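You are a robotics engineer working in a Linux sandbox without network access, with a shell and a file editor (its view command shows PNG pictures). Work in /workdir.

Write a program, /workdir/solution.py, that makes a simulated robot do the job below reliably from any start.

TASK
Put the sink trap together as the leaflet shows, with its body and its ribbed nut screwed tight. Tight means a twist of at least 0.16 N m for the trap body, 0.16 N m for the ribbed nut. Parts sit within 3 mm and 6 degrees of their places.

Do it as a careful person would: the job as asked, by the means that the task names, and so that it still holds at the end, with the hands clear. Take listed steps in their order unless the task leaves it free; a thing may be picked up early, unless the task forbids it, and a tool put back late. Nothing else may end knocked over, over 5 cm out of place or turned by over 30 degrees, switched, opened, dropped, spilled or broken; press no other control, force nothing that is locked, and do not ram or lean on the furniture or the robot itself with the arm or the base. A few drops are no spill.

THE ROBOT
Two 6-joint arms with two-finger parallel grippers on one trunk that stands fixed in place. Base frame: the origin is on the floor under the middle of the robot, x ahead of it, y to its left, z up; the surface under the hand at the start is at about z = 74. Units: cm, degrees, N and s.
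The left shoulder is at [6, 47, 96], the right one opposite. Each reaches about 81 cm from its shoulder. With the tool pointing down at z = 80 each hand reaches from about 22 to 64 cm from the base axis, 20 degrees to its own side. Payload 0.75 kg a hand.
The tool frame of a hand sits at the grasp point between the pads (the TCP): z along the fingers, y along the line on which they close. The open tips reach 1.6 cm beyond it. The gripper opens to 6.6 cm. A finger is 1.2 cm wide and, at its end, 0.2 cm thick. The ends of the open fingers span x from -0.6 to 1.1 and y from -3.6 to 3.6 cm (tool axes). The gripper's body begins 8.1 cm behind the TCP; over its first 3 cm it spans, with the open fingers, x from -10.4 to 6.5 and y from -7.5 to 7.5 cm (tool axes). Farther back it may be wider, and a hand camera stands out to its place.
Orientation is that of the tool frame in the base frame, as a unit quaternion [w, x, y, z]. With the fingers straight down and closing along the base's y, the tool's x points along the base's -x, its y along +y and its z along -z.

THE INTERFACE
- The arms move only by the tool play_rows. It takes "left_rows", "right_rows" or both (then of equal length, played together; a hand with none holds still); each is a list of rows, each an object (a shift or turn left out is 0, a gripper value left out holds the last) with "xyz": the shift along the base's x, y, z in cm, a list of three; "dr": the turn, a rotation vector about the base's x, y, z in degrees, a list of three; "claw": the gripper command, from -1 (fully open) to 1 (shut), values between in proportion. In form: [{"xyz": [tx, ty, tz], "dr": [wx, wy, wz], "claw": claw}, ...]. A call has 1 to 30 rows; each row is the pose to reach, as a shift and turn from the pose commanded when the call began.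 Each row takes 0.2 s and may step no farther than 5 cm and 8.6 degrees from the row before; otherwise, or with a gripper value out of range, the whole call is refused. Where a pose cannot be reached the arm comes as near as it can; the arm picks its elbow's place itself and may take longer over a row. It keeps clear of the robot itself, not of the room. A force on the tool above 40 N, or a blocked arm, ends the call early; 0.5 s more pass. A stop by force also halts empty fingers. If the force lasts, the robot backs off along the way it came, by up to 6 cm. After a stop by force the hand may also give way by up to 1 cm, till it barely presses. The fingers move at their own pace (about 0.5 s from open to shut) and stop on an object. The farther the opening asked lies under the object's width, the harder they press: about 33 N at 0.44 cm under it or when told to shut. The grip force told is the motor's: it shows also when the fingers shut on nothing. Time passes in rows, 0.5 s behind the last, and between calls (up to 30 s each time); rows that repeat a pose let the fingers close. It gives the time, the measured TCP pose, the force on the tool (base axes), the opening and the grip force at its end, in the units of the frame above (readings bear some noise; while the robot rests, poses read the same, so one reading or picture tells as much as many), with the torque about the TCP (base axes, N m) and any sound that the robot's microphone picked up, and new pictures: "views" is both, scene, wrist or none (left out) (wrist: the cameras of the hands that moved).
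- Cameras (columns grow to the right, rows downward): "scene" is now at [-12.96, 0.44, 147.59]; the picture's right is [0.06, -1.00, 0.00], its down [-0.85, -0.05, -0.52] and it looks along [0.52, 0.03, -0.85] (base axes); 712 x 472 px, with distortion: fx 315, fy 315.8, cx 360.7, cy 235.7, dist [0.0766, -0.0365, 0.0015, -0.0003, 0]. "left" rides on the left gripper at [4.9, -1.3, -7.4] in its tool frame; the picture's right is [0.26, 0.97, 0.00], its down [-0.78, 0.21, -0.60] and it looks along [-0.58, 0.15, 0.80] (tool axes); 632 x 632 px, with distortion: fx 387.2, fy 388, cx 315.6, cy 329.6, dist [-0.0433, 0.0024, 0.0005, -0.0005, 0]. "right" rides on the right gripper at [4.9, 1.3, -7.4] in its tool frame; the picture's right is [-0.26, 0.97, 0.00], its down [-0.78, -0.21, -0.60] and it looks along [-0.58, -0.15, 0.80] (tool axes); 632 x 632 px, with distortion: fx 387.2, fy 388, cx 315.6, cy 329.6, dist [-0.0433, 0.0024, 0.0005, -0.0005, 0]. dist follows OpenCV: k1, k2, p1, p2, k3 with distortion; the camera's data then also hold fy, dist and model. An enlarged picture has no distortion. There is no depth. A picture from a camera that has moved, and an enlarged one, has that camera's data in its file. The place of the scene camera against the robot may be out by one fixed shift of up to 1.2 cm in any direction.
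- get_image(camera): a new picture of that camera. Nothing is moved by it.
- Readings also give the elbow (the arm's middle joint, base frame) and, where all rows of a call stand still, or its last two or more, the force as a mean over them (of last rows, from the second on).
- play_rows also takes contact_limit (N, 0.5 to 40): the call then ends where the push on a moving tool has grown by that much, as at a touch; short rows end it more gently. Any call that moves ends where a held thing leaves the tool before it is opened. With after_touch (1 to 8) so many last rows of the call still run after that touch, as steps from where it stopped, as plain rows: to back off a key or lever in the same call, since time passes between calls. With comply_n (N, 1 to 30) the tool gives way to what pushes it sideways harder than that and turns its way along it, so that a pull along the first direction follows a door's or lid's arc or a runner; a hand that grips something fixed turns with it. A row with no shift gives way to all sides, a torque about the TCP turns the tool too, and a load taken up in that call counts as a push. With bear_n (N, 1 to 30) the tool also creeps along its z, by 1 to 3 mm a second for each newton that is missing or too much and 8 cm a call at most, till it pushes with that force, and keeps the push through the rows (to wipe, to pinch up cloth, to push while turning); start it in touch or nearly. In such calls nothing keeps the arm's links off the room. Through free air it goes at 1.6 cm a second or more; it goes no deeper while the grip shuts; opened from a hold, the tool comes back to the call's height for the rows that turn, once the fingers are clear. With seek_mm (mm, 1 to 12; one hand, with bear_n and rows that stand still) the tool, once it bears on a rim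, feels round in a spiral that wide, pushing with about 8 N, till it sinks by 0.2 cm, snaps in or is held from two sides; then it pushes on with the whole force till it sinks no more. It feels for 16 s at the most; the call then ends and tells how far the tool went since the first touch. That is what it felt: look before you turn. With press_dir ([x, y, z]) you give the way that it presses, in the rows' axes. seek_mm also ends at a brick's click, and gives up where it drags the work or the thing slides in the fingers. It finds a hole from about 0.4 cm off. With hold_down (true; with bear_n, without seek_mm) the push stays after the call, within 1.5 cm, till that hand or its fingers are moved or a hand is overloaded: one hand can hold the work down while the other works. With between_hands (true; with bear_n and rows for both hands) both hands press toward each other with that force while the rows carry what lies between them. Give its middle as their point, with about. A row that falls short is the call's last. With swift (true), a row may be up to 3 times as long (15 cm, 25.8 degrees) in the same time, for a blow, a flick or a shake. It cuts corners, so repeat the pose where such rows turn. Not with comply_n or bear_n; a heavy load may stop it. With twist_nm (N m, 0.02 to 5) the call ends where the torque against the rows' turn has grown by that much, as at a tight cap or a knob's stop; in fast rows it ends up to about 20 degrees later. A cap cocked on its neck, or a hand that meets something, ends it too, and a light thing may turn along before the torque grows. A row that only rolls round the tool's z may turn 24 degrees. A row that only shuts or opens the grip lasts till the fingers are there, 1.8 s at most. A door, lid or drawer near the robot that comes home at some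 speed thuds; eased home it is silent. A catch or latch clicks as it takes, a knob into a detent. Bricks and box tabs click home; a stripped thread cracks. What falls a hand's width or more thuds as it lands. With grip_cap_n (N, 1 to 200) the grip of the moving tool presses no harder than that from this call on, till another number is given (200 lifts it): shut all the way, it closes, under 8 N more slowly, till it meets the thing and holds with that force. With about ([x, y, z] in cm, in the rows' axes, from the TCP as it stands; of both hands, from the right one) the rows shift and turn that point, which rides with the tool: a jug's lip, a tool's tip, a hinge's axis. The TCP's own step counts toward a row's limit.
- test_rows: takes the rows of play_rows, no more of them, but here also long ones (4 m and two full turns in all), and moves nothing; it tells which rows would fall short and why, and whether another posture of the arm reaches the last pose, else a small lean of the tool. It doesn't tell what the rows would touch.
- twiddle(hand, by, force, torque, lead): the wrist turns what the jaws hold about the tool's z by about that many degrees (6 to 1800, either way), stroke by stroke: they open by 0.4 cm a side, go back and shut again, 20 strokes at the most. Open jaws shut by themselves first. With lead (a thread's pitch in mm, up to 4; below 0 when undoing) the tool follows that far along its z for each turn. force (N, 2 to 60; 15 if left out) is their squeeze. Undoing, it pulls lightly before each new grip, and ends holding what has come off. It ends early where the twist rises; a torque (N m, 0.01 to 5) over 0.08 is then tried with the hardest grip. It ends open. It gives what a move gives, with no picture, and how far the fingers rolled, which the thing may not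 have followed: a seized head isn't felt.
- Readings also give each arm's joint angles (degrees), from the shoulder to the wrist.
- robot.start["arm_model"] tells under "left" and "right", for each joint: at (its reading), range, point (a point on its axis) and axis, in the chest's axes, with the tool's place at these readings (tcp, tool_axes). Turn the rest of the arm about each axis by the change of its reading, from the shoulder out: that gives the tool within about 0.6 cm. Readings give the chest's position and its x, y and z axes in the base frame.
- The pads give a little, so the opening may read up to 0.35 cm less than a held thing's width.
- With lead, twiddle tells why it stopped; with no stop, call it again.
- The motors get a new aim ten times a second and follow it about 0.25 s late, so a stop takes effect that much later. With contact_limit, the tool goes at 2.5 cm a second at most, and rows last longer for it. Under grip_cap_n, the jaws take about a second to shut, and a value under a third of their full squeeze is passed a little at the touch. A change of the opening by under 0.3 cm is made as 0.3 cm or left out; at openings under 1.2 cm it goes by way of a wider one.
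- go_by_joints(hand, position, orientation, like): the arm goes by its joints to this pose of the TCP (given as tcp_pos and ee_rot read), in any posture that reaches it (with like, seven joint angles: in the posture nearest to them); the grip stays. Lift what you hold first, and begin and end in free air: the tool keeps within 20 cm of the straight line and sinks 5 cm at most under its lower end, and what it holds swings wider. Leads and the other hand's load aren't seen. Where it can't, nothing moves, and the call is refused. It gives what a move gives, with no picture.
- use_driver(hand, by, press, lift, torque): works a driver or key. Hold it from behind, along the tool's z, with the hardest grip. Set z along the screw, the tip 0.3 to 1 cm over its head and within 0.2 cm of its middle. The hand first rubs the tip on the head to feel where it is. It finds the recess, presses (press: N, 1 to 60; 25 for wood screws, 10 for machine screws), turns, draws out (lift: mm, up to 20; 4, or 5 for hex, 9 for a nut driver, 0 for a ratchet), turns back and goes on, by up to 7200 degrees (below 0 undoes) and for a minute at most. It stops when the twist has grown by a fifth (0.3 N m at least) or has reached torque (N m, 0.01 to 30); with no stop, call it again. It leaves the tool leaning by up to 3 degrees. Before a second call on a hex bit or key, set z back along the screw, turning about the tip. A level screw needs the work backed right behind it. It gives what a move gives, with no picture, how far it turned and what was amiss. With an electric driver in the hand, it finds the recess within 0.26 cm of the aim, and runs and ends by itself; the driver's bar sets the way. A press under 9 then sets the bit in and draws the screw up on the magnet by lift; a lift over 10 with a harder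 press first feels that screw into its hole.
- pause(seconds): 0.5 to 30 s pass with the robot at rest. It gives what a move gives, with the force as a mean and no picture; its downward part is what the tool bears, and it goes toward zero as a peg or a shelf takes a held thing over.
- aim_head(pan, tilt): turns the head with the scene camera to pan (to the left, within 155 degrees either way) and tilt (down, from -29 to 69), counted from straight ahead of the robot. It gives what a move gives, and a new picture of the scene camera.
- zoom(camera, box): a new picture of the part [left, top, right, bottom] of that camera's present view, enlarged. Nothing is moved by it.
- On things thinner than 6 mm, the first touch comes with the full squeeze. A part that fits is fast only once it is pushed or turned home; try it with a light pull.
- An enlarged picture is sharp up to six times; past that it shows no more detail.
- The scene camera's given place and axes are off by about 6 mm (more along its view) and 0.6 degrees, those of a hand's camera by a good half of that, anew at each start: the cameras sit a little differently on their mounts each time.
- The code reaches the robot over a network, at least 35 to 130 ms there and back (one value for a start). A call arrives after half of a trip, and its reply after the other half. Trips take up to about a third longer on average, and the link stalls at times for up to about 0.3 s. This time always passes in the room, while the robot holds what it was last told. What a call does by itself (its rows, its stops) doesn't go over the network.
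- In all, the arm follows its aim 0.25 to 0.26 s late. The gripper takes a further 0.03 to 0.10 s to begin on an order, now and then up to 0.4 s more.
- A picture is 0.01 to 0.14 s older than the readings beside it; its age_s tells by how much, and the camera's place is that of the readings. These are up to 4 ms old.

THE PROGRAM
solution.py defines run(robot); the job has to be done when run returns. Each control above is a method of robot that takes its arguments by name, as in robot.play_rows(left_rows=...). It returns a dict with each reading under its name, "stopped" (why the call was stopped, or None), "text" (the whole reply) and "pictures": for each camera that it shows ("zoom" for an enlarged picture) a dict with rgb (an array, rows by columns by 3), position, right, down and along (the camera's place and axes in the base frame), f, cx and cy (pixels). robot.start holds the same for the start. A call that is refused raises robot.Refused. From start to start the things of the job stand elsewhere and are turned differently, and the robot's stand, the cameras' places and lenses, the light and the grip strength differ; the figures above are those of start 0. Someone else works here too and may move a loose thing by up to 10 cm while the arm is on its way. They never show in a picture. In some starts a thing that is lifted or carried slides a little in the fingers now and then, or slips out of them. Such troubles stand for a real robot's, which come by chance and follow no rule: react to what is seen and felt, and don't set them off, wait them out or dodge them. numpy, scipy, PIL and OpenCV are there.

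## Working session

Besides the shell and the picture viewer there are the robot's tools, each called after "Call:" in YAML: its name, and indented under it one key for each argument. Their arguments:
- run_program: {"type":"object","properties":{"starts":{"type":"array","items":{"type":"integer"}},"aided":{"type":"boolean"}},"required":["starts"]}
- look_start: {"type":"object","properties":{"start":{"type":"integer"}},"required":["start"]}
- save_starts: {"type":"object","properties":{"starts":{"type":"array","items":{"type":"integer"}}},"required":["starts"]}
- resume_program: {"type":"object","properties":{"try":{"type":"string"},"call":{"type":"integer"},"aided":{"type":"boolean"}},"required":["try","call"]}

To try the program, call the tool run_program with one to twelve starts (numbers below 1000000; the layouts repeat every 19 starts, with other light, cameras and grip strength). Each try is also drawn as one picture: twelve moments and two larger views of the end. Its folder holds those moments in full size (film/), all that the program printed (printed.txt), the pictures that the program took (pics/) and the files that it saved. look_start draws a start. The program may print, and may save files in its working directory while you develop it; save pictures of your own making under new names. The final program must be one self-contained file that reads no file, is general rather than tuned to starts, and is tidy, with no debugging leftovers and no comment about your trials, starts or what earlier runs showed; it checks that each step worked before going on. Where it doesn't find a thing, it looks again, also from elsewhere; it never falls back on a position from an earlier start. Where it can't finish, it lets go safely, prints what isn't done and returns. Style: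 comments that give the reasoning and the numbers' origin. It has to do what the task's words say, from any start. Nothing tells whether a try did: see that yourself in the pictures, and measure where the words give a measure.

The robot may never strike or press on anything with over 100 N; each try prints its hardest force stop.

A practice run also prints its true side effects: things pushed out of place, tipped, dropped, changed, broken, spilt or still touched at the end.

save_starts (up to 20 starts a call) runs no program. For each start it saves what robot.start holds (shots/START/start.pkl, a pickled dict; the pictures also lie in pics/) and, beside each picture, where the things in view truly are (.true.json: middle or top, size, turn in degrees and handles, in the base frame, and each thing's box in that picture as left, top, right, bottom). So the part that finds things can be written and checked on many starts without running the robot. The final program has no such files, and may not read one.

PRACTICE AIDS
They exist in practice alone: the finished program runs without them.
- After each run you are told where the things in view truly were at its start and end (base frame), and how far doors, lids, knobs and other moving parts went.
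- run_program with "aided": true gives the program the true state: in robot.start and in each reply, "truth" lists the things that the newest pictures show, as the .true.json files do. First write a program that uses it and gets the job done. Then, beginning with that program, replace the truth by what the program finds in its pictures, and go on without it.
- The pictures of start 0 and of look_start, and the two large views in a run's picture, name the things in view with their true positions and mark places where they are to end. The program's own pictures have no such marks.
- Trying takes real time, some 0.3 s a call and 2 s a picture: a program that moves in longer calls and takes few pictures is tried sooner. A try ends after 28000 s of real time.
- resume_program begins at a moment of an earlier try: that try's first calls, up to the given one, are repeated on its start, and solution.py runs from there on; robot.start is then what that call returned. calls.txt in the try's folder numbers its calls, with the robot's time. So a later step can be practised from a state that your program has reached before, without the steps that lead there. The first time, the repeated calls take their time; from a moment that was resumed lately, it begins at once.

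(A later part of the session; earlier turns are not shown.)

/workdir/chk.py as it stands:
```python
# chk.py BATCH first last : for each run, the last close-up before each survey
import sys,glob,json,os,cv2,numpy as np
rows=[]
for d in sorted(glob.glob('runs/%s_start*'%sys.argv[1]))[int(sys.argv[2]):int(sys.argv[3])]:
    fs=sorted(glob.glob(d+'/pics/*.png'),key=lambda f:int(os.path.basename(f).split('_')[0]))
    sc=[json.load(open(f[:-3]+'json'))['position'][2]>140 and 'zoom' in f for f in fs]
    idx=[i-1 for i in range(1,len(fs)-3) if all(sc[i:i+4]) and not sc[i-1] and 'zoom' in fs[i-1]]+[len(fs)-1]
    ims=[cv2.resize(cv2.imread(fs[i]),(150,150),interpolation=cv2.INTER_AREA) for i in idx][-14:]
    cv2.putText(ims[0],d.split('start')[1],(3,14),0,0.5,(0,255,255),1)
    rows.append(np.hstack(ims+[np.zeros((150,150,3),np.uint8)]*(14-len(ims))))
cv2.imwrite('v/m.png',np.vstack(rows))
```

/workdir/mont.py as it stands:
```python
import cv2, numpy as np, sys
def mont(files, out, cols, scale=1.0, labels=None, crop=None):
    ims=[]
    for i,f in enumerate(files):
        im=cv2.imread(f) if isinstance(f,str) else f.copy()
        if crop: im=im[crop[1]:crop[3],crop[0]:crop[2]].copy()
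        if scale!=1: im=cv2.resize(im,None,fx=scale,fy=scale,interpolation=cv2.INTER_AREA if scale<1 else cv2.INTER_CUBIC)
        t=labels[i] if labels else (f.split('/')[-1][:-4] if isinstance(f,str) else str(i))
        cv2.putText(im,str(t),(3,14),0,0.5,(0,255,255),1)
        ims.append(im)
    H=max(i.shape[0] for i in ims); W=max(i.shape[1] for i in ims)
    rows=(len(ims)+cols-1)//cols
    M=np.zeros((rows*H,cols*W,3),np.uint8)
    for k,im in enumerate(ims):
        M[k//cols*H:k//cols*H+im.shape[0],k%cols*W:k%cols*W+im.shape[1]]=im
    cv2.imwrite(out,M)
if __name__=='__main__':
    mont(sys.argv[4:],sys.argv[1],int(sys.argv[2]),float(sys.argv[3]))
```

View /workdir/v/m.png

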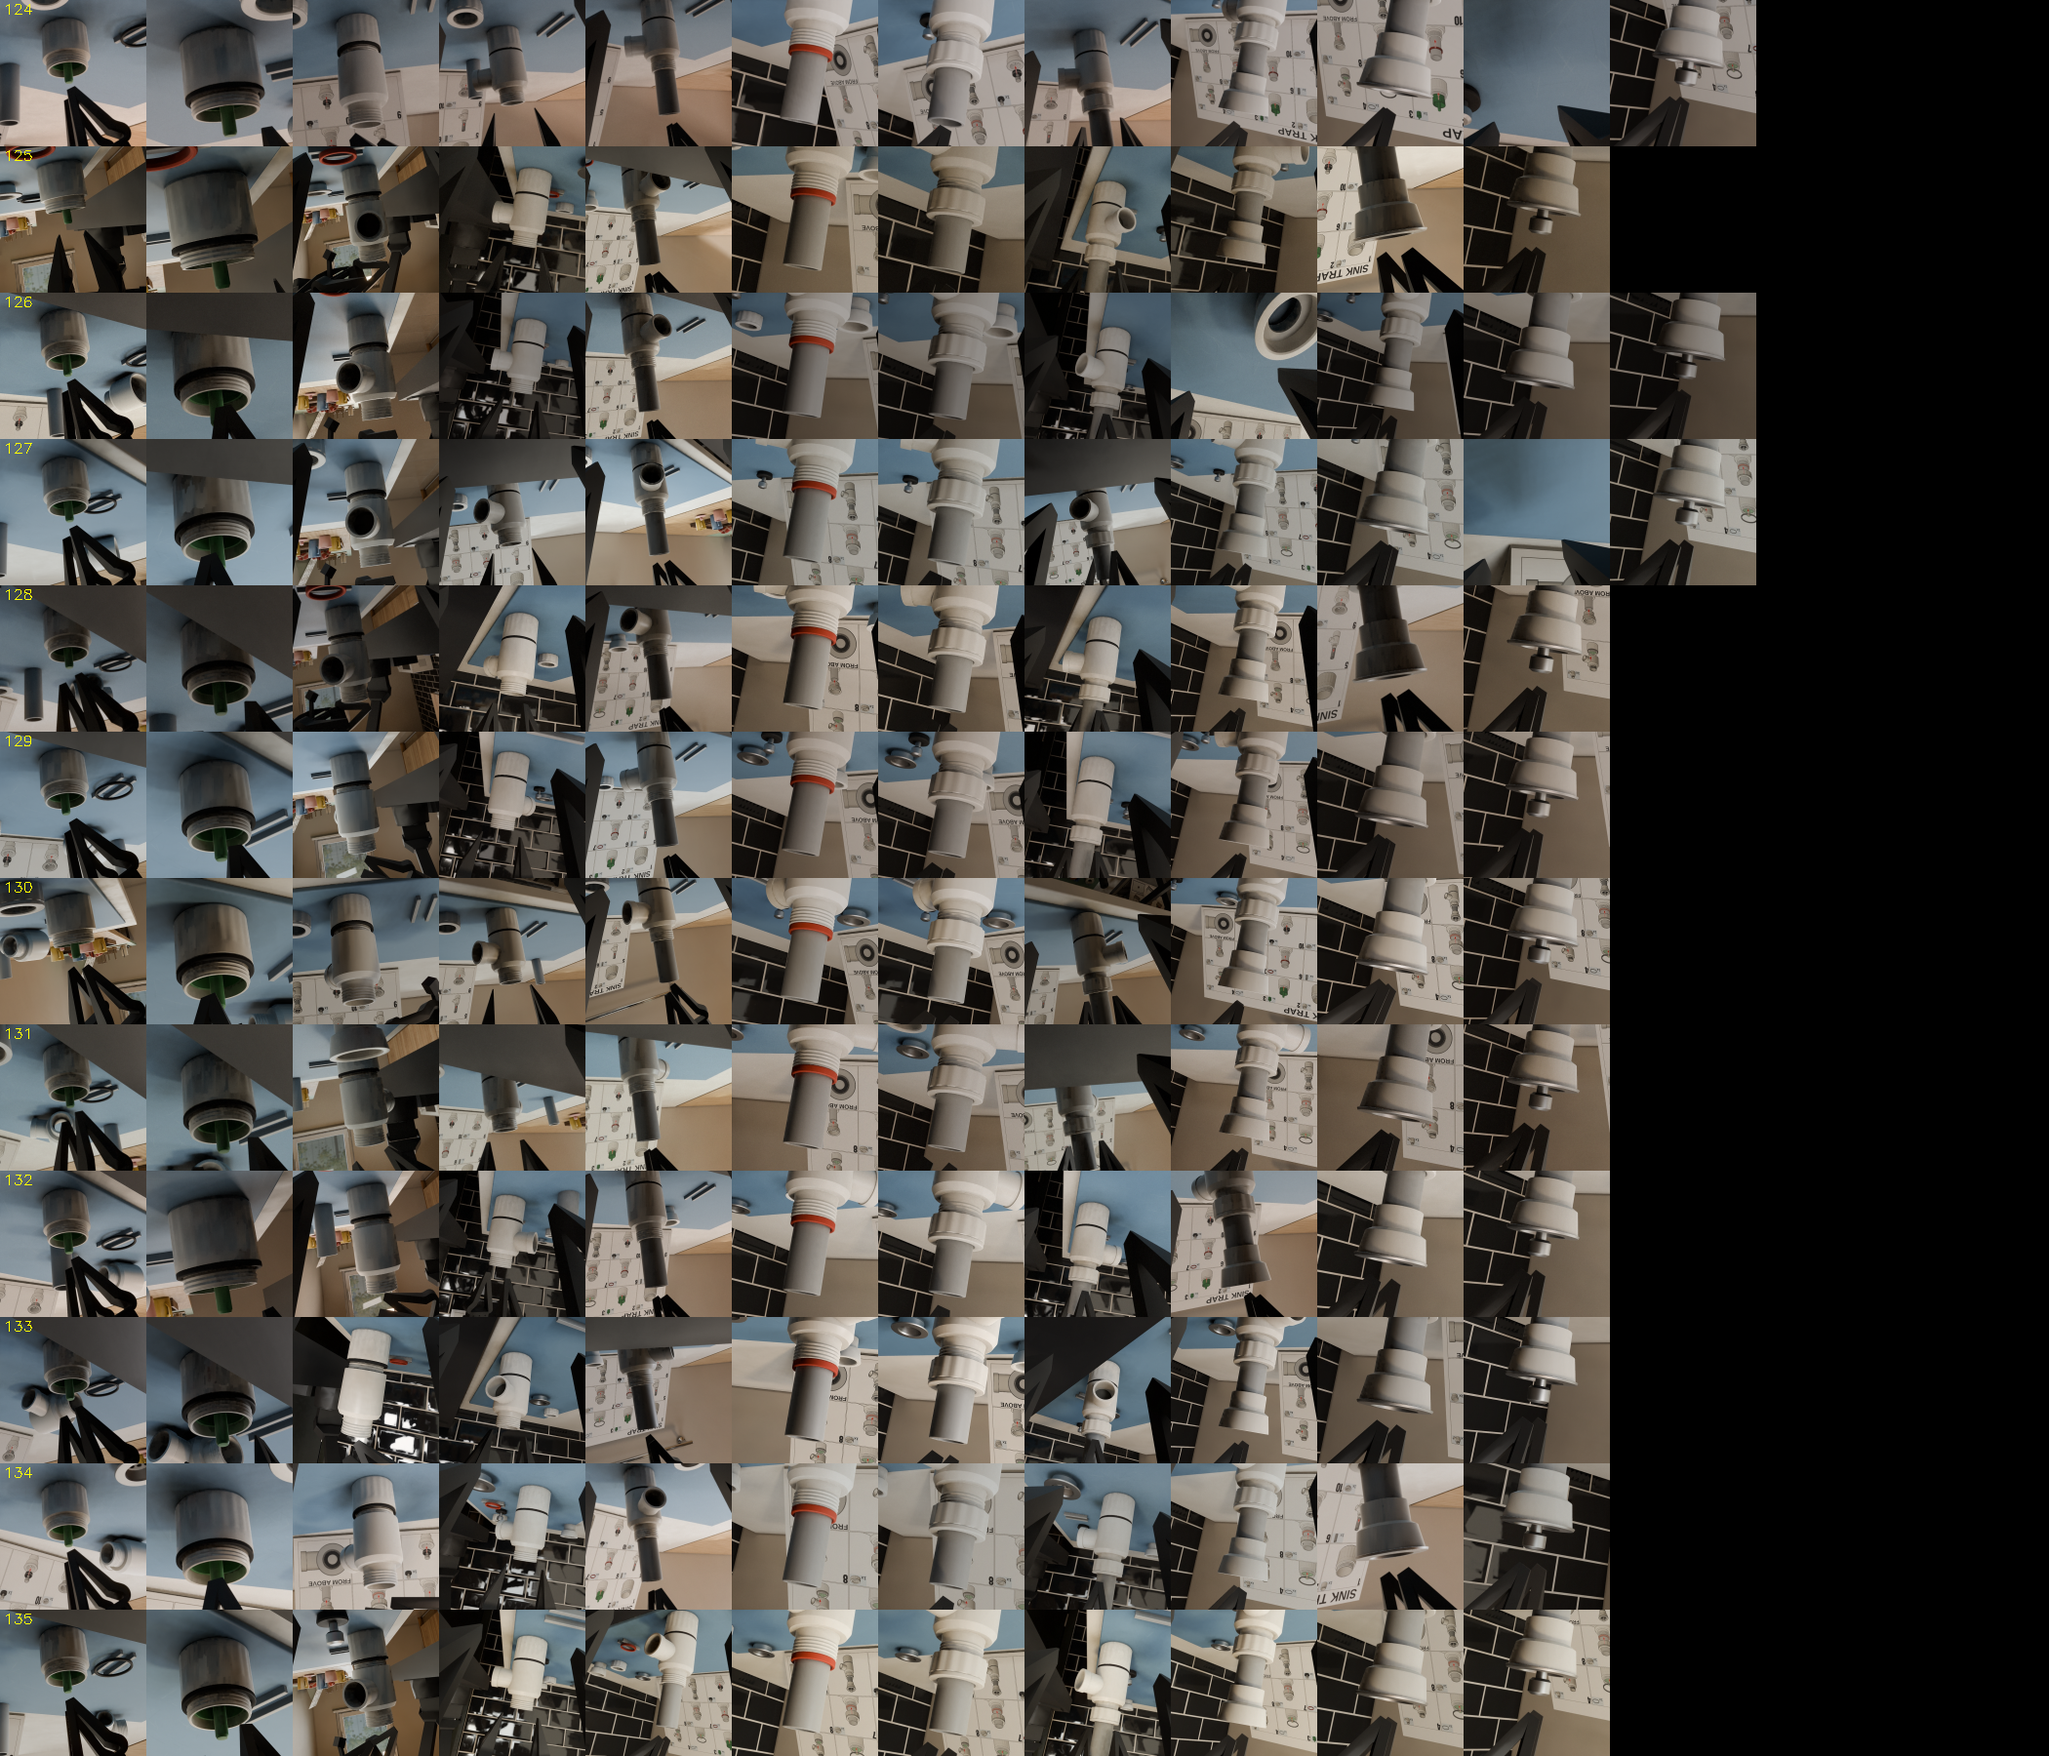

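Call:
run_program:
  starts: [136,137,138,139,140,141,142,143,144,145,146,147]

```text
start 136: the program ran to its end; ended at 1261 s after 732 calls; force stops 0; side effects: none; picture: runs/072_start136/film.png
truly, at the start (base frame, cm): dirt basket middle [52.8, 3.8, 78.2], turned 10.0 degrees; trap seal middle [34.5, 6.5, 75.8], turned -90.0 degrees; inlet pipe middle [55.8, 28.4, 79.0], turned 153.0 degrees; pipe washer middle [34.5, -23.5, 75.9], turned -90.0 degrees; waste socket middle [34.8, -5.7, 76.8], turned -177.0 degrees; waste grid middle [33.0, -43.3, 75.7], turned 95.0 degrees; waste stopper middle [49.0, -22.6, 76.4], turned 29.0 degrees; trap body middle [38.0, 25.7, 77.4], turned -127.0 degrees; ribbed nut middle [55.4, -15.5, 75.9], turned -80.0 degrees; trap bowl middle [47.0, -8.5, 77.6], turned -90.0 degrees; prep board middle [43.0, -8.5, 74.8], turned -90.0 degrees
truly, at the end (base frame, cm): dirt basket middle [41.7, 5.8, 78.6], turned -57.0 degrees; inlet pipe middle [41.6, 5.8, 89.4], turned 95.0 degrees; waste socket middle [41.6, 5.8, 93.9], turned 148.0 degrees; waste grid middle [41.6, 5.7, 95.2], turned -74.0 degrees; waste stopper middle [41.6, 5.8, 96.2], turned -50.0 degrees; trap body middle [40.6, 4.9, 83.4], turned -140.0 degrees; ribbed nut middle [41.7, 5.8, 87.3], turned -103.0 degrees
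To stand the bowl: the bowl slipped out of the fingers.
The trap is together; the twists read 0.33 N m at the body, 0.39 N m at the nut.

start 137: the program ran to its end; ended at 1311 s after 732 calls; force stops 0; side effects: none; picture: runs/072_start137/film.png
truly, at the start (base frame, cm): dirt basket middle [37.0, 33.3, 78.2], turned -107.0 degrees; trap seal middle [34.5, 16.5, 75.8], turned -90.0 degrees; inlet pipe middle [43.1, 10.2, 79.0], turned -158.0 degrees; pipe washer middle [34.5, -13.5, 75.9], turned -90.0 degrees; waste socket middle [51.7, -26.4, 76.8], turned 170.0 degrees; waste grid middle [34.0, 1.4, 75.7], turned 83.0 degrees; waste stopper middle [53.9, -8.9, 76.4], turned -10.0 degrees; trap body middle [56.1, 31.9, 77.4], turned 51.0 degrees; ribbed nut middle [44.0, -41.9, 75.8], turned -58.0 degrees; trap bowl middle [47.0, 1.5, 77.6], turned -90.0 degrees; prep board middle [43.0, 1.5, 74.8], turned -90.0 degrees; leaflet middle [72.1, 0.4, 87.3], turned -87.0 degrees
truly, at the end (base frame, cm): dirt basket middle [40.8, -5.1, 78.6], turned 27.0 degrees; trap seal middle [40.7, -5.2, 79.2], turned 2.0 degrees; inlet pipe middle [40.7, -5.2, 89.4], turned 167.0 degrees; pipe washer middle [40.7, -5.3, 87.7], turned -147.0 degrees; waste socket middle [40.8, -5.2, 93.9], turned -150.0 degrees; waste grid middle [40.8, -5.2, 95.2], turned 121.0 degrees; waste stopper middle [40.8, -5.2, 96.2], turned -38.0 degrees; trap body middle [41.4, -6.5, 83.4], turned -62.0 degrees; ribbed nut middle [40.7, -5.2, 87.3], turned 66.0 degrees
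The trap is together; the twists read 0.48 N m at the body, 0.37 N m at the nut.

start 138: the program ran to its end; ended at 1145 s after 659 calls; force stops 0; side effects: none; picture: runs/072_start138/film.png
truly, at the start (base frame, cm): dirt basket middle [39.8, -5.7, 78.2], turned 165.0 degrees; trap seal middle [34.5, 11.5, 75.8], turned -90.0 degrees; inlet pipe middle [51.8, 37.6, 79.0], turned -52.0 degrees; pipe washer middle [34.5, -18.5, 75.9], turned -90.0 degrees; waste socket middle [52.5, -14.7, 76.8], turned 33.0 degrees; waste grid middle [52.8, -33.8, 75.7], turned -158.0 degrees; waste stopper middle [37.7, -37.0, 76.4], turned -56.0 degrees; trap body middle [46.8, 9.8, 77.4], turned 162.0 degrees; ribbed nut middle [32.3, -25.6, 75.9], turned 16.0 degrees; trap bowl middle [47.0, -3.5, 77.6], turned -90.0 degrees; prep board middle [43.0, -3.5, 74.8], turned -90.0 degrees; leaflet middle [72.7, -5.5, 87.3], turned -87.0 degrees
truly, at the end (base frame, cm): inlet pipe middle [30.3, 2.5, 89.4], turned 69.0 degrees; waste socket middle [30.3, 2.6, 93.9], turned 65.0 degrees; waste grid middle [30.3, 2.5, 95.2], turned -108.0 degrees; waste stopper middle [30.3, 2.5, 96.2], turned -155.0 degrees; trap body middle [31.1, 1.3, 83.4], turned -57.0 degrees; ribbed nut middle [30.3, 2.5, 87.3], turned 125.0 degrees
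The trap is together; the twists read 0.38 N m at the body, 0.35 N m at the nut.

start 139: the program ran to its end; ended at 1176 s after 667 calls; force stops 0; side effects: none; picture: runs/072_start139/film.png
truly, at the start (base frame, cm): dirt basket middle [38.4, 33.5, 78.2], turned 126.0 degrees; trap seal middle [34.5, 16.5, 75.8], turned -90.0 degrees; inlet pipe middle [56.0, 38.6, 79.0], turned -144.0 degrees; pipe washer middle [34.5, -13.5, 75.9], turned -90.0 degrees; waste socket middle [50.5, -36.9, 76.8], turned -131.0 degrees; waste grid middle [51.5, -22.0, 75.7], turned 137.0 degrees; waste stopper middle [47.1, -5.8, 76.4], turned 10.0 degrees; trap body middle [48.4, 21.4, 77.4], turned -71.0 degrees; ribbed nut middle [38.2, -2.2, 75.9], turned -168.0 degrees; trap bowl middle [47.0, 1.5, 77.6], turned -90.0 degrees; prep board middle [43.0, 1.5, 74.8], turned -90.0 degrees; leaflet middle [72.3, 9.2, 87.3], turned -93.0 degrees
truly, at the end (base frame, cm): dirt basket middle [29.9, 7.1, 78.6], turned -165.0 degrees; inlet pipe middle [29.8, 7.0, 89.4], turned 72.0 degrees; waste socket middle [29.8, 7.0, 93.9], turned 72.0 degrees; waste grid middle [29.8, 7.0, 95.2], turned -180.0 degrees; waste stopper middle [29.8, 7.1, 96.2], turned 34.0 degrees; trap body middle [31.2, 6.5, 83.4], turned -22.0 degrees; ribbed nut middle [29.8, 7.1, 87.3], turned 114.0 degrees; trap bowl middle [29.8, 7.1, 77.6], turned 174.0 degrees
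The trap is together; the twists read 0.35 N m at the body, 0.35 N m at the nut.

start 140: the program ran to its end; ended at 1320 s after 726 calls; force stops 0; side effects: none; picture: runs/072_start140/film.png
truly, at the start (base frame, cm): dirt basket middle [42.5, 31.5, 78.2], turned -172.0 degrees; trap seal middle [29.5, 16.5, 75.8], turned -90.0 degrees; inlet pipe middle [31.1, 6.2, 79.0], turned -109.0 degrees; pipe washer middle [29.5, -13.5, 75.9], turned -90.0 degrees; waste socket middle [41.6, -7.5, 76.8], turned -117.0 degrees; waste grid middle [46.1, -27.4, 75.7], turned -132.0 degrees; waste stopper middle [34.8, -24.7, 76.4], turned -126.0 degrees; trap body middle [51.2, 38.6, 77.4], turned 83.0 degrees; ribbed nut middle [30.3, -39.1, 75.9], turned 147.0 degrees; trap bowl middle [42.0, 1.5, 77.6], turned -90.0 degrees; prep board middle [38.0, 1.5, 74.8], turned -90.0 degrees; leaflet middle [66.5, -8.0, 87.3], turned -92.0 degrees
truly, at the end (base frame, cm): dirt basket middle [25.5, -6.7, 78.6], turned 167.0 degrees; inlet pipe middle [25.5, -6.8, 89.4], turned -23.0 degrees; waste socket middle [25.6, -6.8, 93.9], turned -132.0 degrees; waste grid middle [25.5, -6.9, 95.2], turned 112.0 degrees; waste stopper middle [25.5, -6.9, 96.2], turned 42.0 degrees; trap body middle [24.7, -8.0, 83.4], turned -124.0 degrees; ribbed nut middle [25.5, -6.8, 87.3], turned 10.0 degrees; trap bowl middle [25.5, -6.8, 77.6], turned 23.0 degrees
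The trap is together; the twists read 0.37 N m at the body, 0.35 N m at the nut.

start 141: the program ran to its end; ended at 1290 s after 753 calls; force stops 0; side effects: none; picture: runs/072_start141/film.png
truly, at the start (base frame, cm): dirt basket middle [55.6, 32.2, 78.2], turned -7.0 degrees; trap seal middle [39.5, 6.5, 75.8], turned -90.0 degrees; inlet pipe middle [63.1, 26.5, 79.0], turned -12.0 degrees; pipe washer middle [39.5, -23.5, 75.9], turned -90.0 degrees; waste socket middle [48.3, -40.4, 76.8], turned -122.0 degrees; waste grid middle [38.1, -46.3, 75.7], turned 115.0 degrees; waste stopper middle [38.3, -29.0, 76.4], turned 114.0 degrees; trap body middle [50.8, 0.7, 77.4], turned -22.0 degrees; ribbed nut middle [37.6, -12.6, 75.9], turned -58.0 degrees; trap bowl middle [52.0, -8.5, 77.6], turned -90.0 degrees; prep board middle [48.0, -8.5, 74.8], turned -90.0 degrees
truly, at the end (base frame, cm): dirt basket middle [35.0, -4.9, 78.6], turned 161.0 degrees; inlet pipe middle [34.9, -5.0, 89.4], turned -120.0 degrees; waste socket middle [34.9, -5.0, 93.9], turned 134.0 degrees; waste grid middle [34.8, -5.0, 95.2], turned 16.0 degrees; waste stopper middle [34.9, -5.1, 96.2], turned -26.0 degrees; trap body middle [35.8, -3.9, 83.4], turned 48.0 degrees; ribbed nut middle [34.9, -5.0, 87.3], turned -118.0 degrees
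To stand the bowl: the right arm was stopped (stopped in row 5 (right hand): the held thing left the tool; the commanded pose is now the measured one).
The trap is together; the twists read 0.34 N m at the body, 0.36 N m at the nut.

start 142: the program ran to its end; ended at 1263 s after 712 calls; force stops 0; side effects: none; picture: runs/072_start142/film.png
truly, at the start (base frame, cm): dirt basket middle [48.1, 4.7, 78.2], turned -178.0 degrees; trap seal middle [34.5, 11.5, 75.8], turned -90.0 degrees; inlet pipe middle [37.4, 29.5, 79.0], turned -52.0 degrees; pipe washer middle [34.5, -18.5, 75.9], turned -90.0 degrees; waste socket middle [32.7, -36.1, 76.8], turned -147.0 degrees; waste grid middle [34.9, -7.6, 75.7], turned -120.0 degrees; waste stopper middle [57.3, -32.6, 76.4], turned -66.0 degrees; trap body middle [54.3, 29.3, 77.4], turned -180.0 degrees; ribbed nut middle [31.6, -27.5, 75.9], turned -34.0 degrees; trap bowl middle [47.0, -3.5, 77.6], turned -90.0 degrees; prep board middle [43.0, -3.5, 74.8], turned -90.0 degrees; leaflet middle [73.1, 5.5, 87.3], turned -92.0 degrees
truly, at the end (base frame, cm): dirt basket middle [30.3, 3.4, 78.6], turned 106.0 degrees; inlet pipe middle [30.3, 3.4, 89.4], turned 109.0 degrees; waste socket middle [30.3, 3.4, 93.9], turned 114.0 degrees; waste grid middle [30.3, 3.4, 95.2], turned 124.0 degrees; waste stopper middle [30.3, 3.3, 96.2], turned -15.0 degrees; trap body middle [28.9, 2.9, 83.4], turned -161.0 degrees; ribbed nut middle [30.3, 3.4, 87.3], turned 75.0 degrees
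The trap is together; the twists read 0.37 N m at the body, 0.34 N m at the nut.

start 143: the program ran to its end; ended at 1218 s after 694 calls; force stops 0; side effects: none; picture: runs/072_start143/film.png
truly, at the start (base frame, cm): dirt basket middle [58.6, 24.2, 78.2], turned -91.0 degrees; trap seal middle [34.5, 11.5, 75.8], turned -90.0 degrees; inlet pipe middle [53.3, 3.0, 79.0], turned -91.0 degrees; pipe washer middle [34.5, -18.5, 75.9], turned -90.0 degrees; waste socket middle [35.5, -41.2, 76.8], turned 149.0 degrees; waste grid middle [34.7, -29.8, 75.7], turned 110.0 degrees; waste stopper middle [49.2, -10.9, 76.4], turned -34.0 degrees; trap body middle [34.1, 25.7, 77.4], turned 136.0 degrees; ribbed nut middle [33.9, -5.3, 75.9], turned -17.0 degrees; trap bowl middle [47.0, -3.5, 77.6], turned -90.0 degrees; prep board middle [43.0, -3.5, 74.8], turned -90.0 degrees
truly, at the end (base frame, cm): trap seal middle [39.4, 4.8, 79.2], turned -160.0 degrees; inlet pipe middle [39.4, 4.9, 89.4], turned -102.0 degrees; waste socket middle [39.4, 4.8, 93.9], turned 46.0 degrees; waste grid middle [39.4, 4.8, 95.2], turned -3.0 degrees; waste stopper middle [39.4, 4.8, 96.2], turned -13.0 degrees; trap body middle [39.5, 3.4, 83.4], turned -85.0 degrees; ribbed nut middle [39.4, 4.9, 87.3], turned -88.0 degrees
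To fit the grid: the grid isn't where it was.
The trap is together; the twists read 0.33 N m at the body, 0.32 N m at the nut.

start 144: the program ran to its end; ended at 1233 s after 702 calls; force stops 0; side effects: none; picture: runs/072_start144/film.png
truly, at the start (base frame, cm): dirt basket middle [30.4, 18.8, 78.2], turned 14.0 degrees; trap seal middle [29.5, 11.5, 75.8], turned -90.0 degrees; inlet pipe middle [45.9, 7.8, 79.0], turned 69.0 degrees; pipe washer middle [29.5, -18.5, 75.9], turned -90.0 degrees; waste socket middle [45.2, -11.8, 76.8], turned 132.0 degrees; waste grid middle [34.3, -1.3, 75.7], turned 8.0 degrees; waste stopper middle [41.4, -22.5, 76.4], turned -151.0 degrees; trap body middle [55.7, 29.9, 77.2], turned 23.0 degrees; ribbed nut middle [35.0, -31.3, 75.9], turned -108.0 degrees; trap bowl middle [42.0, -3.5, 77.6], turned -90.0 degrees; prep board middle [38.0, -3.5, 74.8], turned -90.0 degrees
truly, at the end (base frame, cm): inlet pipe middle [25.4, -9.5, 89.4], turned -3.0 degrees; pipe washer middle [25.5, -9.6, 87.7], turned -114.0 degrees; waste socket middle [25.4, -9.6, 93.9], turned 149.0 degrees; waste grid middle [25.4, -9.5, 95.2], turned -1.0 degrees; waste stopper middle [25.4, -9.5, 96.2], turned 29.0 degrees; trap body middle [24.0, -9.2, 83.4], turned 169.0 degrees; ribbed nut middle [25.4, -9.5, 87.3], turned 18.0 degrees; trap bowl middle [25.4, -9.5, 77.6], turned 154.0 degrees
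The trap is together; the twists read 0.35 N m at the body, 0.43 N m at the nut.

start 145: the program ran to its end; ended at 1306 s after 737 calls; force stops 0; side effects: none; picture: runs/072_start145/film.png
truly, at the start (base frame, cm): dirt basket middle [57.5, 32.8, 78.2], turned 48.0 degrees; trap seal middle [34.5, 16.5, 75.8], turned -90.0 degrees; inlet pipe middle [54.4, 11.7, 79.0], turned 135.0 degrees; pipe washer middle [34.5, -13.5, 75.9], turned -90.0 degrees; waste socket middle [48.8, -8.8, 76.8], turned 100.0 degrees; waste grid middle [43.2, -40.6, 75.7], turned -14.0 degrees; waste stopper middle [35.7, -20.7, 76.4], turned 91.0 degrees; trap body middle [45.4, 23.2, 77.4], turned 86.0 degrees; ribbed nut middle [48.0, -31.0, 75.9], turned 5.0 degrees; trap bowl middle [47.0, 1.5, 77.6], turned -90.0 degrees; prep board middle [43.0, 1.5, 74.8], turned -90.0 degrees; leaflet middle [74.2, 5.0, 87.3], turned -86.0 degrees
truly, at the end (base frame, cm): trap seal middle [30.9, 1.3, 79.2], turned 157.0 degrees; inlet pipe middle [31.0, 1.2, 89.4], turned 54.0 degrees; pipe washer middle [31.0, 1.2, 87.7], turned -126.0 degrees; waste socket middle [30.9, 1.2, 93.9], turned 112.0 degrees; waste grid middle [30.9, 1.2, 95.2], turned -172.0 degrees; waste stopper middle [30.9, 1.1, 96.2], turned -95.0 degrees; trap body middle [29.6, 1.0, 83.4], turned -171.0 degrees; ribbed nut middle [31.0, 1.2, 87.3], turned 157.0 degrees
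To fit the body: the body isn't in its place.
To fit the body: the body isn't on its thread.
To fit the body: the body isn't on its thread.
To fit the body: the body isn't on its thread.
To fit the body: the body isn't on its thread.
The trap is together; the twists read 0.34 N m at the body, 0.31 N m at the nut.

start 146: the program ran to its end; ended at 1223 s after 697 calls; force stops 0; side effects: none; picture: runs/072_start146/film.png
truly, at the start (base frame, cm): dirt basket middle [44.4, 20.1, 78.2], turned 1.0 degrees; trap seal middle [34.5, 11.5, 75.8], turned -90.0 degrees; inlet pipe middle [51.9, 5.1, 79.0], turned 87.0 degrees; pipe washer middle [34.5, -18.5, 75.9], turned -90.0 degrees; waste socket middle [38.2, -28.2, 76.8], turned 23.0 degrees; waste grid middle [45.7, -37.4, 75.7], turned 106.0 degrees; waste stopper middle [55.9, -29.8, 76.4], turned -95.0 degrees; trap body middle [48.1, 29.6, 77.4], turned 66.0 degrees; ribbed nut middle [38.8, -8.7, 75.9], turned 110.0 degrees; trap bowl middle [47.0, -3.5, 77.6], turned -90.0 degrees; prep board middle [43.0, -3.5, 74.8], turned -90.0 degrees
truly, at the end (base frame, cm): trap seal middle [30.3, -2.0, 79.2], turned -160.0 degrees; inlet pipe middle [30.3, -2.0, 89.4], turned 36.0 degrees; pipe washer middle [30.3, -1.9, 87.7], turned -78.0 degrees; waste socket middle [30.3, -2.0, 93.9], turned -156.0 degrees; waste grid middle [30.2, -2.0, 95.2], turned -55.0 degrees; waste stopper middle [30.3, -1.9, 96.2], turned -47.0 degrees; trap body middle [29.0, -2.5, 83.4], turned -159.0 degrees; ribbed nut middle [30.3, -2.0, 87.3], turned -23.0 degrees
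To fit the washer: the fingers didn't get the washer.
The trap is together; the twists read 0.35 N m at the body, 0.38 N m at the nut.

start 147: the program ran to its end; ended at 1180 s after 671 calls; force stops 0; side effects: none; picture: runs/072_start147/film.png
truly, at the start (base frame, cm): dirt basket middle [40.5, 35.4, 78.2], turned 158.0 degrees; trap seal middle [29.5, 16.5, 75.8], turned -90.0 degrees; inlet pipe middle [42.3, 9.0, 79.0], turned 36.0 degrees; pipe washer middle [29.5, -13.5, 75.9], turned -90.0 degrees; waste socket middle [49.8, -2.9, 76.8], turned 9.0 degrees; waste grid middle [50.9, 8.2, 75.7], turned -179.0 degrees; waste stopper middle [32.7, -40.0, 76.4], turned 39.0 degrees; trap body middle [38.7, 22.7, 77.4], turned -139.0 degrees; ribbed nut middle [38.7, -16.5, 75.9], turned 70.0 degrees; trap bowl middle [42.0, 1.5, 77.6], turned -90.0 degrees; prep board middle [38.0, 1.5, 74.8], turned -90.0 degrees; leaflet middle [67.2, -0.2, 87.3], turned -94.0 degrees
truly, at the end (base frame, cm): dirt basket middle [25.7, -3.5, 78.6], turned -75.0 degrees; inlet pipe middle [25.7, -3.6, 89.4], turned 0.0 degrees; waste socket middle [25.7, -3.6, 93.9], turned -3.0 degrees; waste grid middle [25.8, -3.6, 95.2], turned -159.0 degrees; waste stopper middle [25.8, -3.6, 96.2], turned -45.0 degrees; trap body middle [24.8, -4.7, 83.4], turned -129.0 degrees; ribbed nut middle [25.7, -3.6, 87.3], turned -64.0 degrees
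The trap is together; the twists read 0.50 N m at the body, 0.35 N m at the nut.
```

```bash
cd /workdir; python3 chk.py 072 0 12; cp v/m.png v/chk072.png; cat pt.py; ls runs/072_start145 | head; grep -n -E "zoom|get_image" runs/072_start145/calls.txt | sed -n 55,150p | awk '{printf "%s %s; ", $2,$4}'
```

```text
# pt.py RUN t0 t1 [cols scale]: montage of the pictures of a clean run between two robot times
import sys,glob,os
from mont import mont
d=sorted(glob.glob('runs/*'+sys.argv[1]))[-1]
calls=[l.split() for l in open(d+'/calls.txt')]
calls=[c for c in calls if c[3] in('zoom','get_image','aim_head')]
fs=sorted([f for f in glob.glob(d+'/pics/*.png') if not os.path.basename(f).startswith('000_')],key=lambda f:int(os.path.basename(f).split('_')[0]))
assert len(fs)==len(calls),(len(fs),len(calls))
sel=[(c,f) for c,f in zip(calls,fs) if float(sys.argv[2])<=float(c[1])<=float(sys.argv[3])]
print([(c[0],c[1],os.path.basename(f)) for c,f in sel])
mont([f for _,f in sel],'v/m.png',int(sys.argv[4]) if len(sys.argv)>4 else 5,float(sys.argv[5]) if len(sys.argv)>5 else 0.5,labels=[c[0]+' '+c[1] for c,_ in sel])
calls.txt
film
film.png
pics
printed.txt
solution.py
246.3 zoom; 250.1 zoom; 250.1 zoom; 255.1 zoom; 255.2 zoom; 271.2 zoom; 271.3 zoom; 289.2 zoom; 289.3 zoom; 289.4 zoom; 289.5 zoom; 296.4 zoom; 299.1 zoom; 311.9 zoom; 331.2 zoom; 331.3 zoom; 337.9 zoom; 338.0 zoom; 351.6 zoom; 351.7 zoom; 379.2 zoom; 379.3 zoom; 379.4 zoom; 379.5 zoom; 379.9 zoom; 388.7 get_image; 389.0 get_image; 389.4 zoom; 389.4 zoom; 413.4 zoom; 413.5 zoom; 434.6 zoom; 434.6 zoom; 434.7 zoom; 434.8 zoom; 435.2 zoom; 444.4 get_image; 444.7 get_image; 445.0 zoom; 445.1 zoom; 468.9 zoom; 469.0 zoom; 490.0 zoom; 490.0 zoom; 490.1 zoom; 490.2 zoom; 490.7 zoom; 499.1 get_image; 499.4 get_image; 499.7 zoom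; 499.8 zoom; 529.9 zoom; 530.0 zoom; 557.6 zoom; 557.7 zoom; 557.8 zoom; 557.9 zoom; 558.3 zoom; 566.7 get_image; 567.0 get_image; 567.3 zoom; 567.3 zoom; 597.6 zoom; 597.7 zoom; 625.2 zoom; 625.2 zoom; 625.3 zoom; 625.4 zoom; 625.9 zoom; 634.4 get_image; 634.8 get_image; 635.0 zoom; 635.1 zoom; 658.7 zoom; 658.8 zoom; 684.7 zoom; 684.8 zoom; 685.6 zoom; 685.7 zoom; 700.3 zoom; 700.4 zoom; 700.5 zoom; 700.6 zoom; 708.0 zoom; 710.6 zoom; 723.5 zoom; 733.6 zoom; 733.7 zoom; 740.4 zoom; 740.5 zoom; 756.0 zoom; 756.1 zoom; 767.2 zoom; 767.3 zoom; 767.4 zoom; 767.5 zoom; 
```

View /workdir/v/chk072.png

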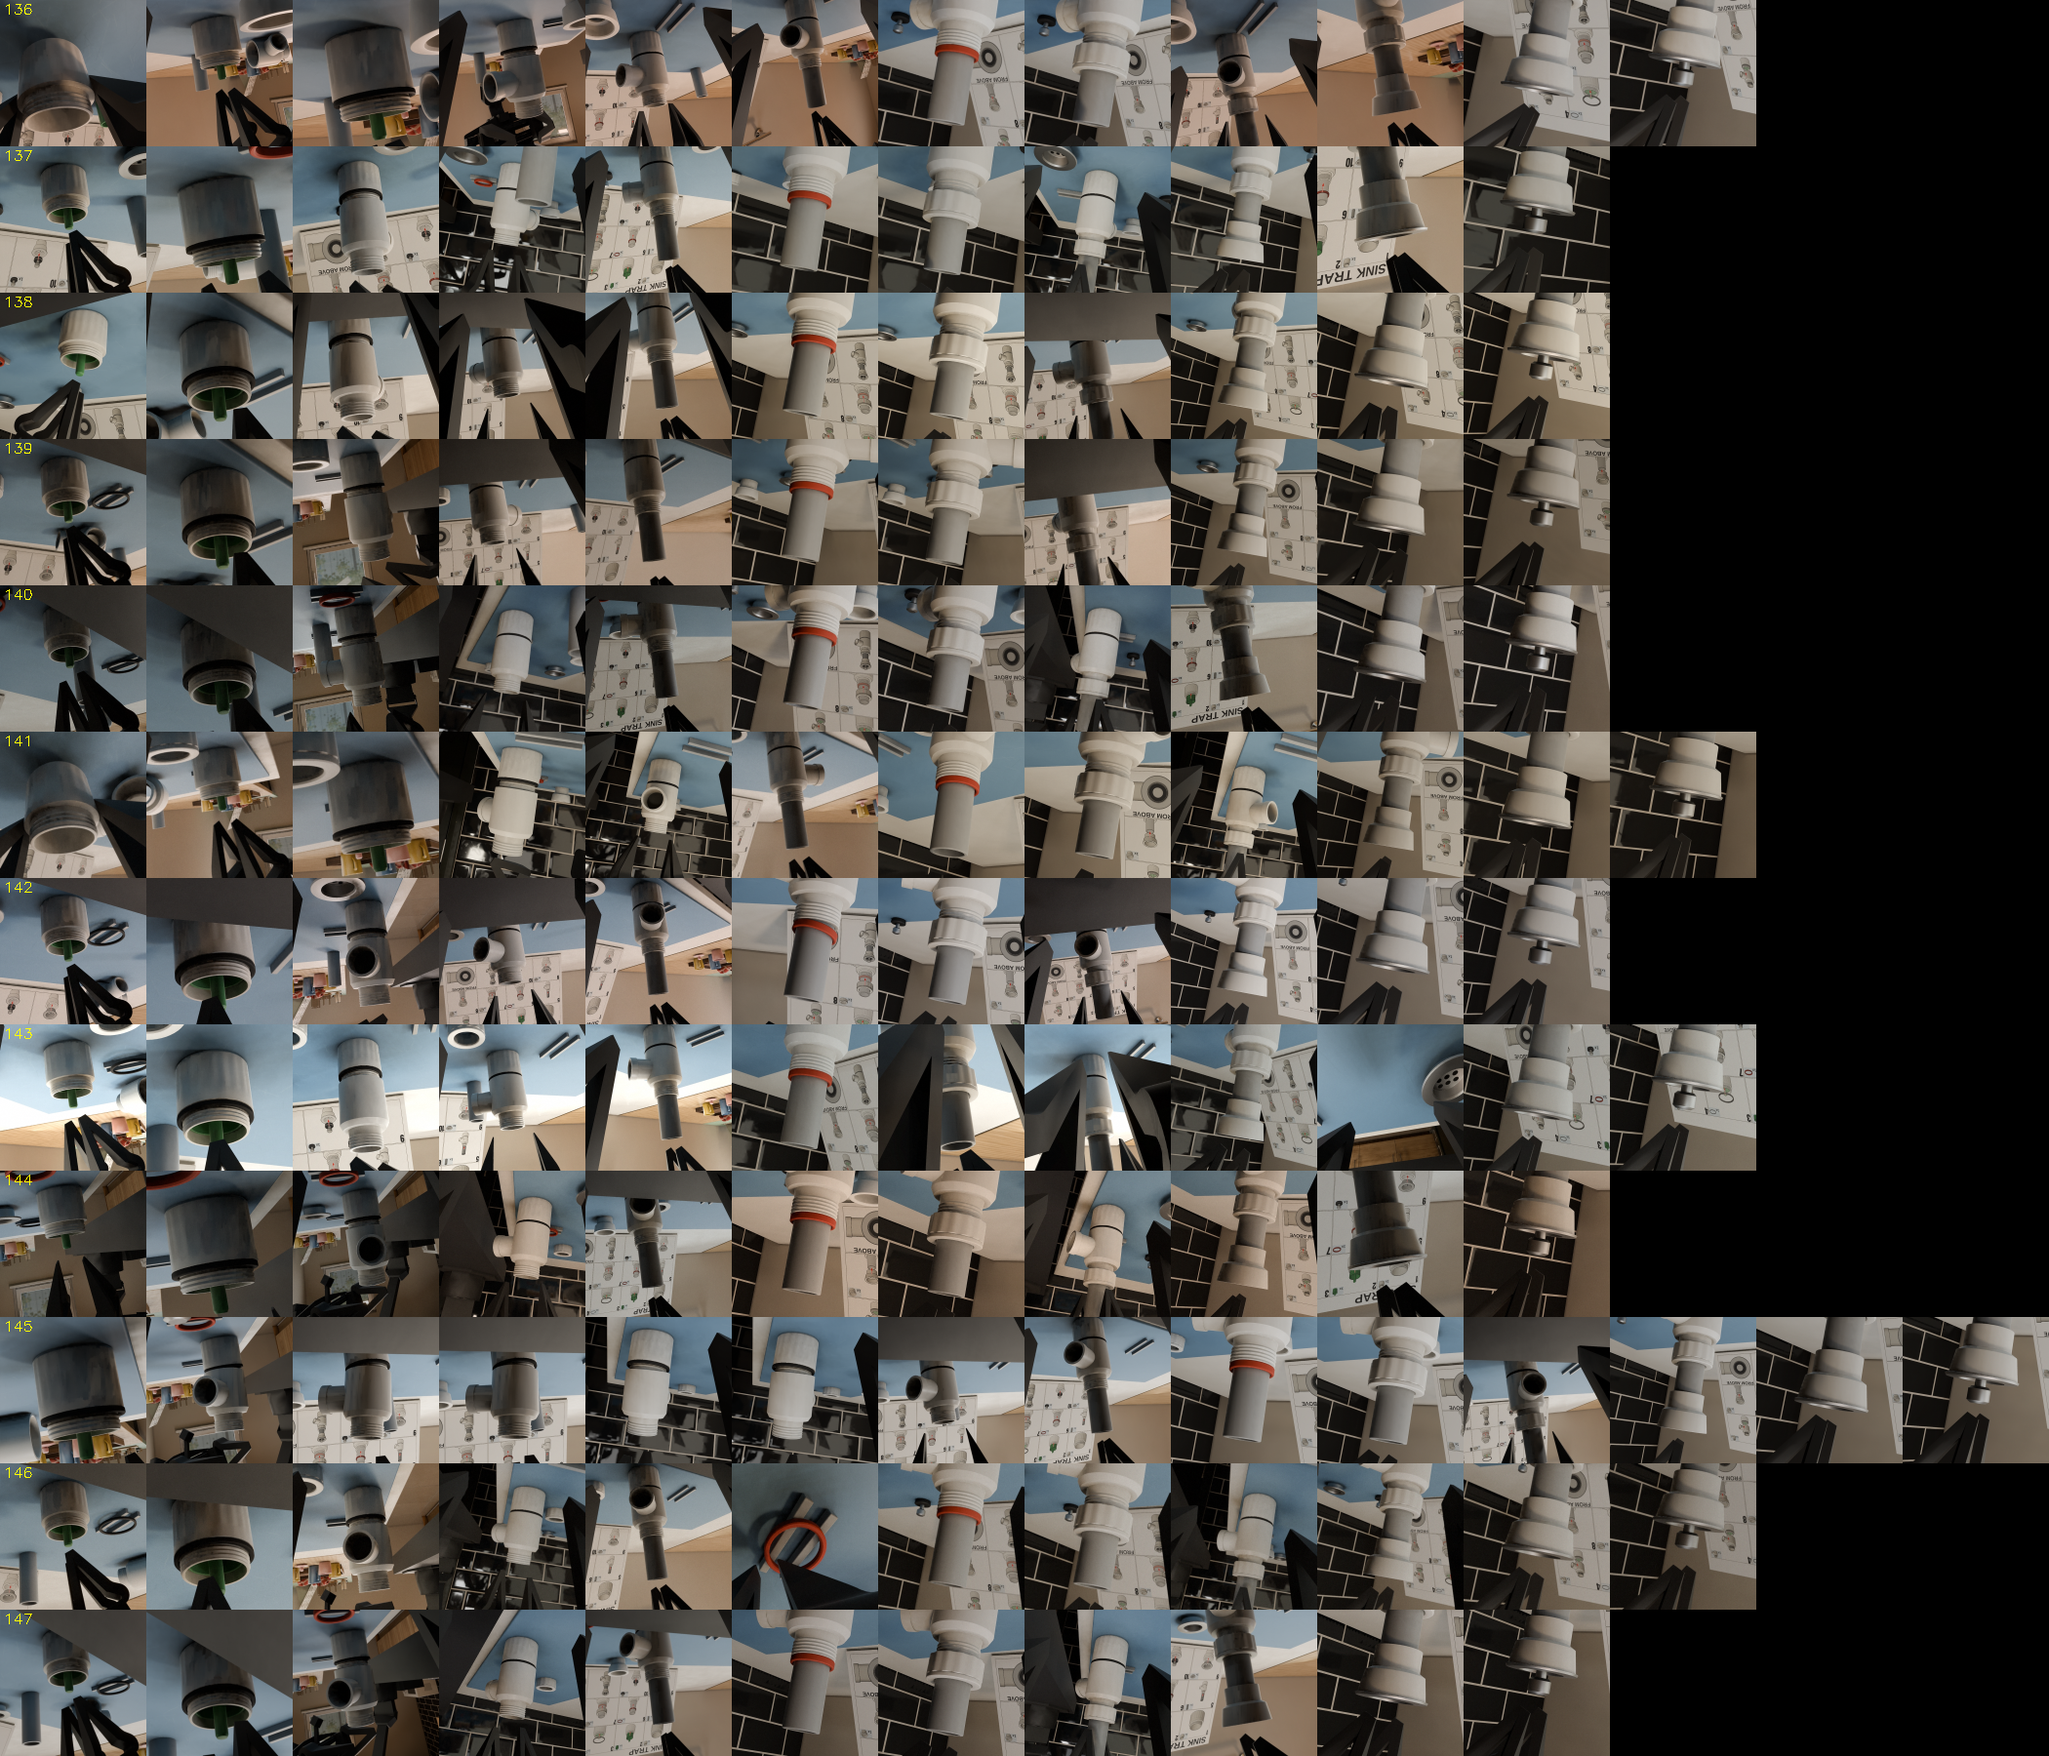

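```bash
cd /workdir && cmp solution.py sol071.py && echo same && wc -l solution.py && grep -nE "open\(|imwrite|imread|pickle|np\.load|np\.save|truth" solution.py | head; ls -d */ | head -50; cat pt.py
```

```text
same
2234 solution.py
pics/
runs/
shots/
src/
src_bak_048/
src_bak_049/
src_bak_050/
src_bak_052/
src_bak_055/
src_bak_060/
src_bak_071/
src_old/
start0/
v/
# pt.py RUN t0 t1 [cols scale]: montage of the pictures of a clean run between two robot times
import sys,glob,os
from mont import mont
d=sorted(glob.glob('runs/*'+sys.argv[1]))[-1]
calls=[l.split() for l in open(d+'/calls.txt')]
calls=[c for c in calls if c[3] in('zoom','get_image','aim_head')]
fs=sorted([f for f in glob.glob(d+'/pics/*.png') if not os.path.basename(f).startswith('000_')],key=lambda f:int(os.path.basename(f).split('_')[0]))
assert len(fs)==len(calls),(len(fs),len(calls))
sel=[(c,f) for c,f in zip(calls,fs) if float(sys.argv[2])<=float(c[1])<=float(sys.argv[3])]
print([(c[0],c[1],os.path.basename(f)) for c,f in sel])
mont([f for _,f in sel],'v/m.png',int(sys.argv[4]) if len(sys.argv)>4 else 5,float(sys.argv[5]) if len(sys.argv)>5 else 0.5,labels=[c[0]+' '+c[1] for c,_ in sel])
```

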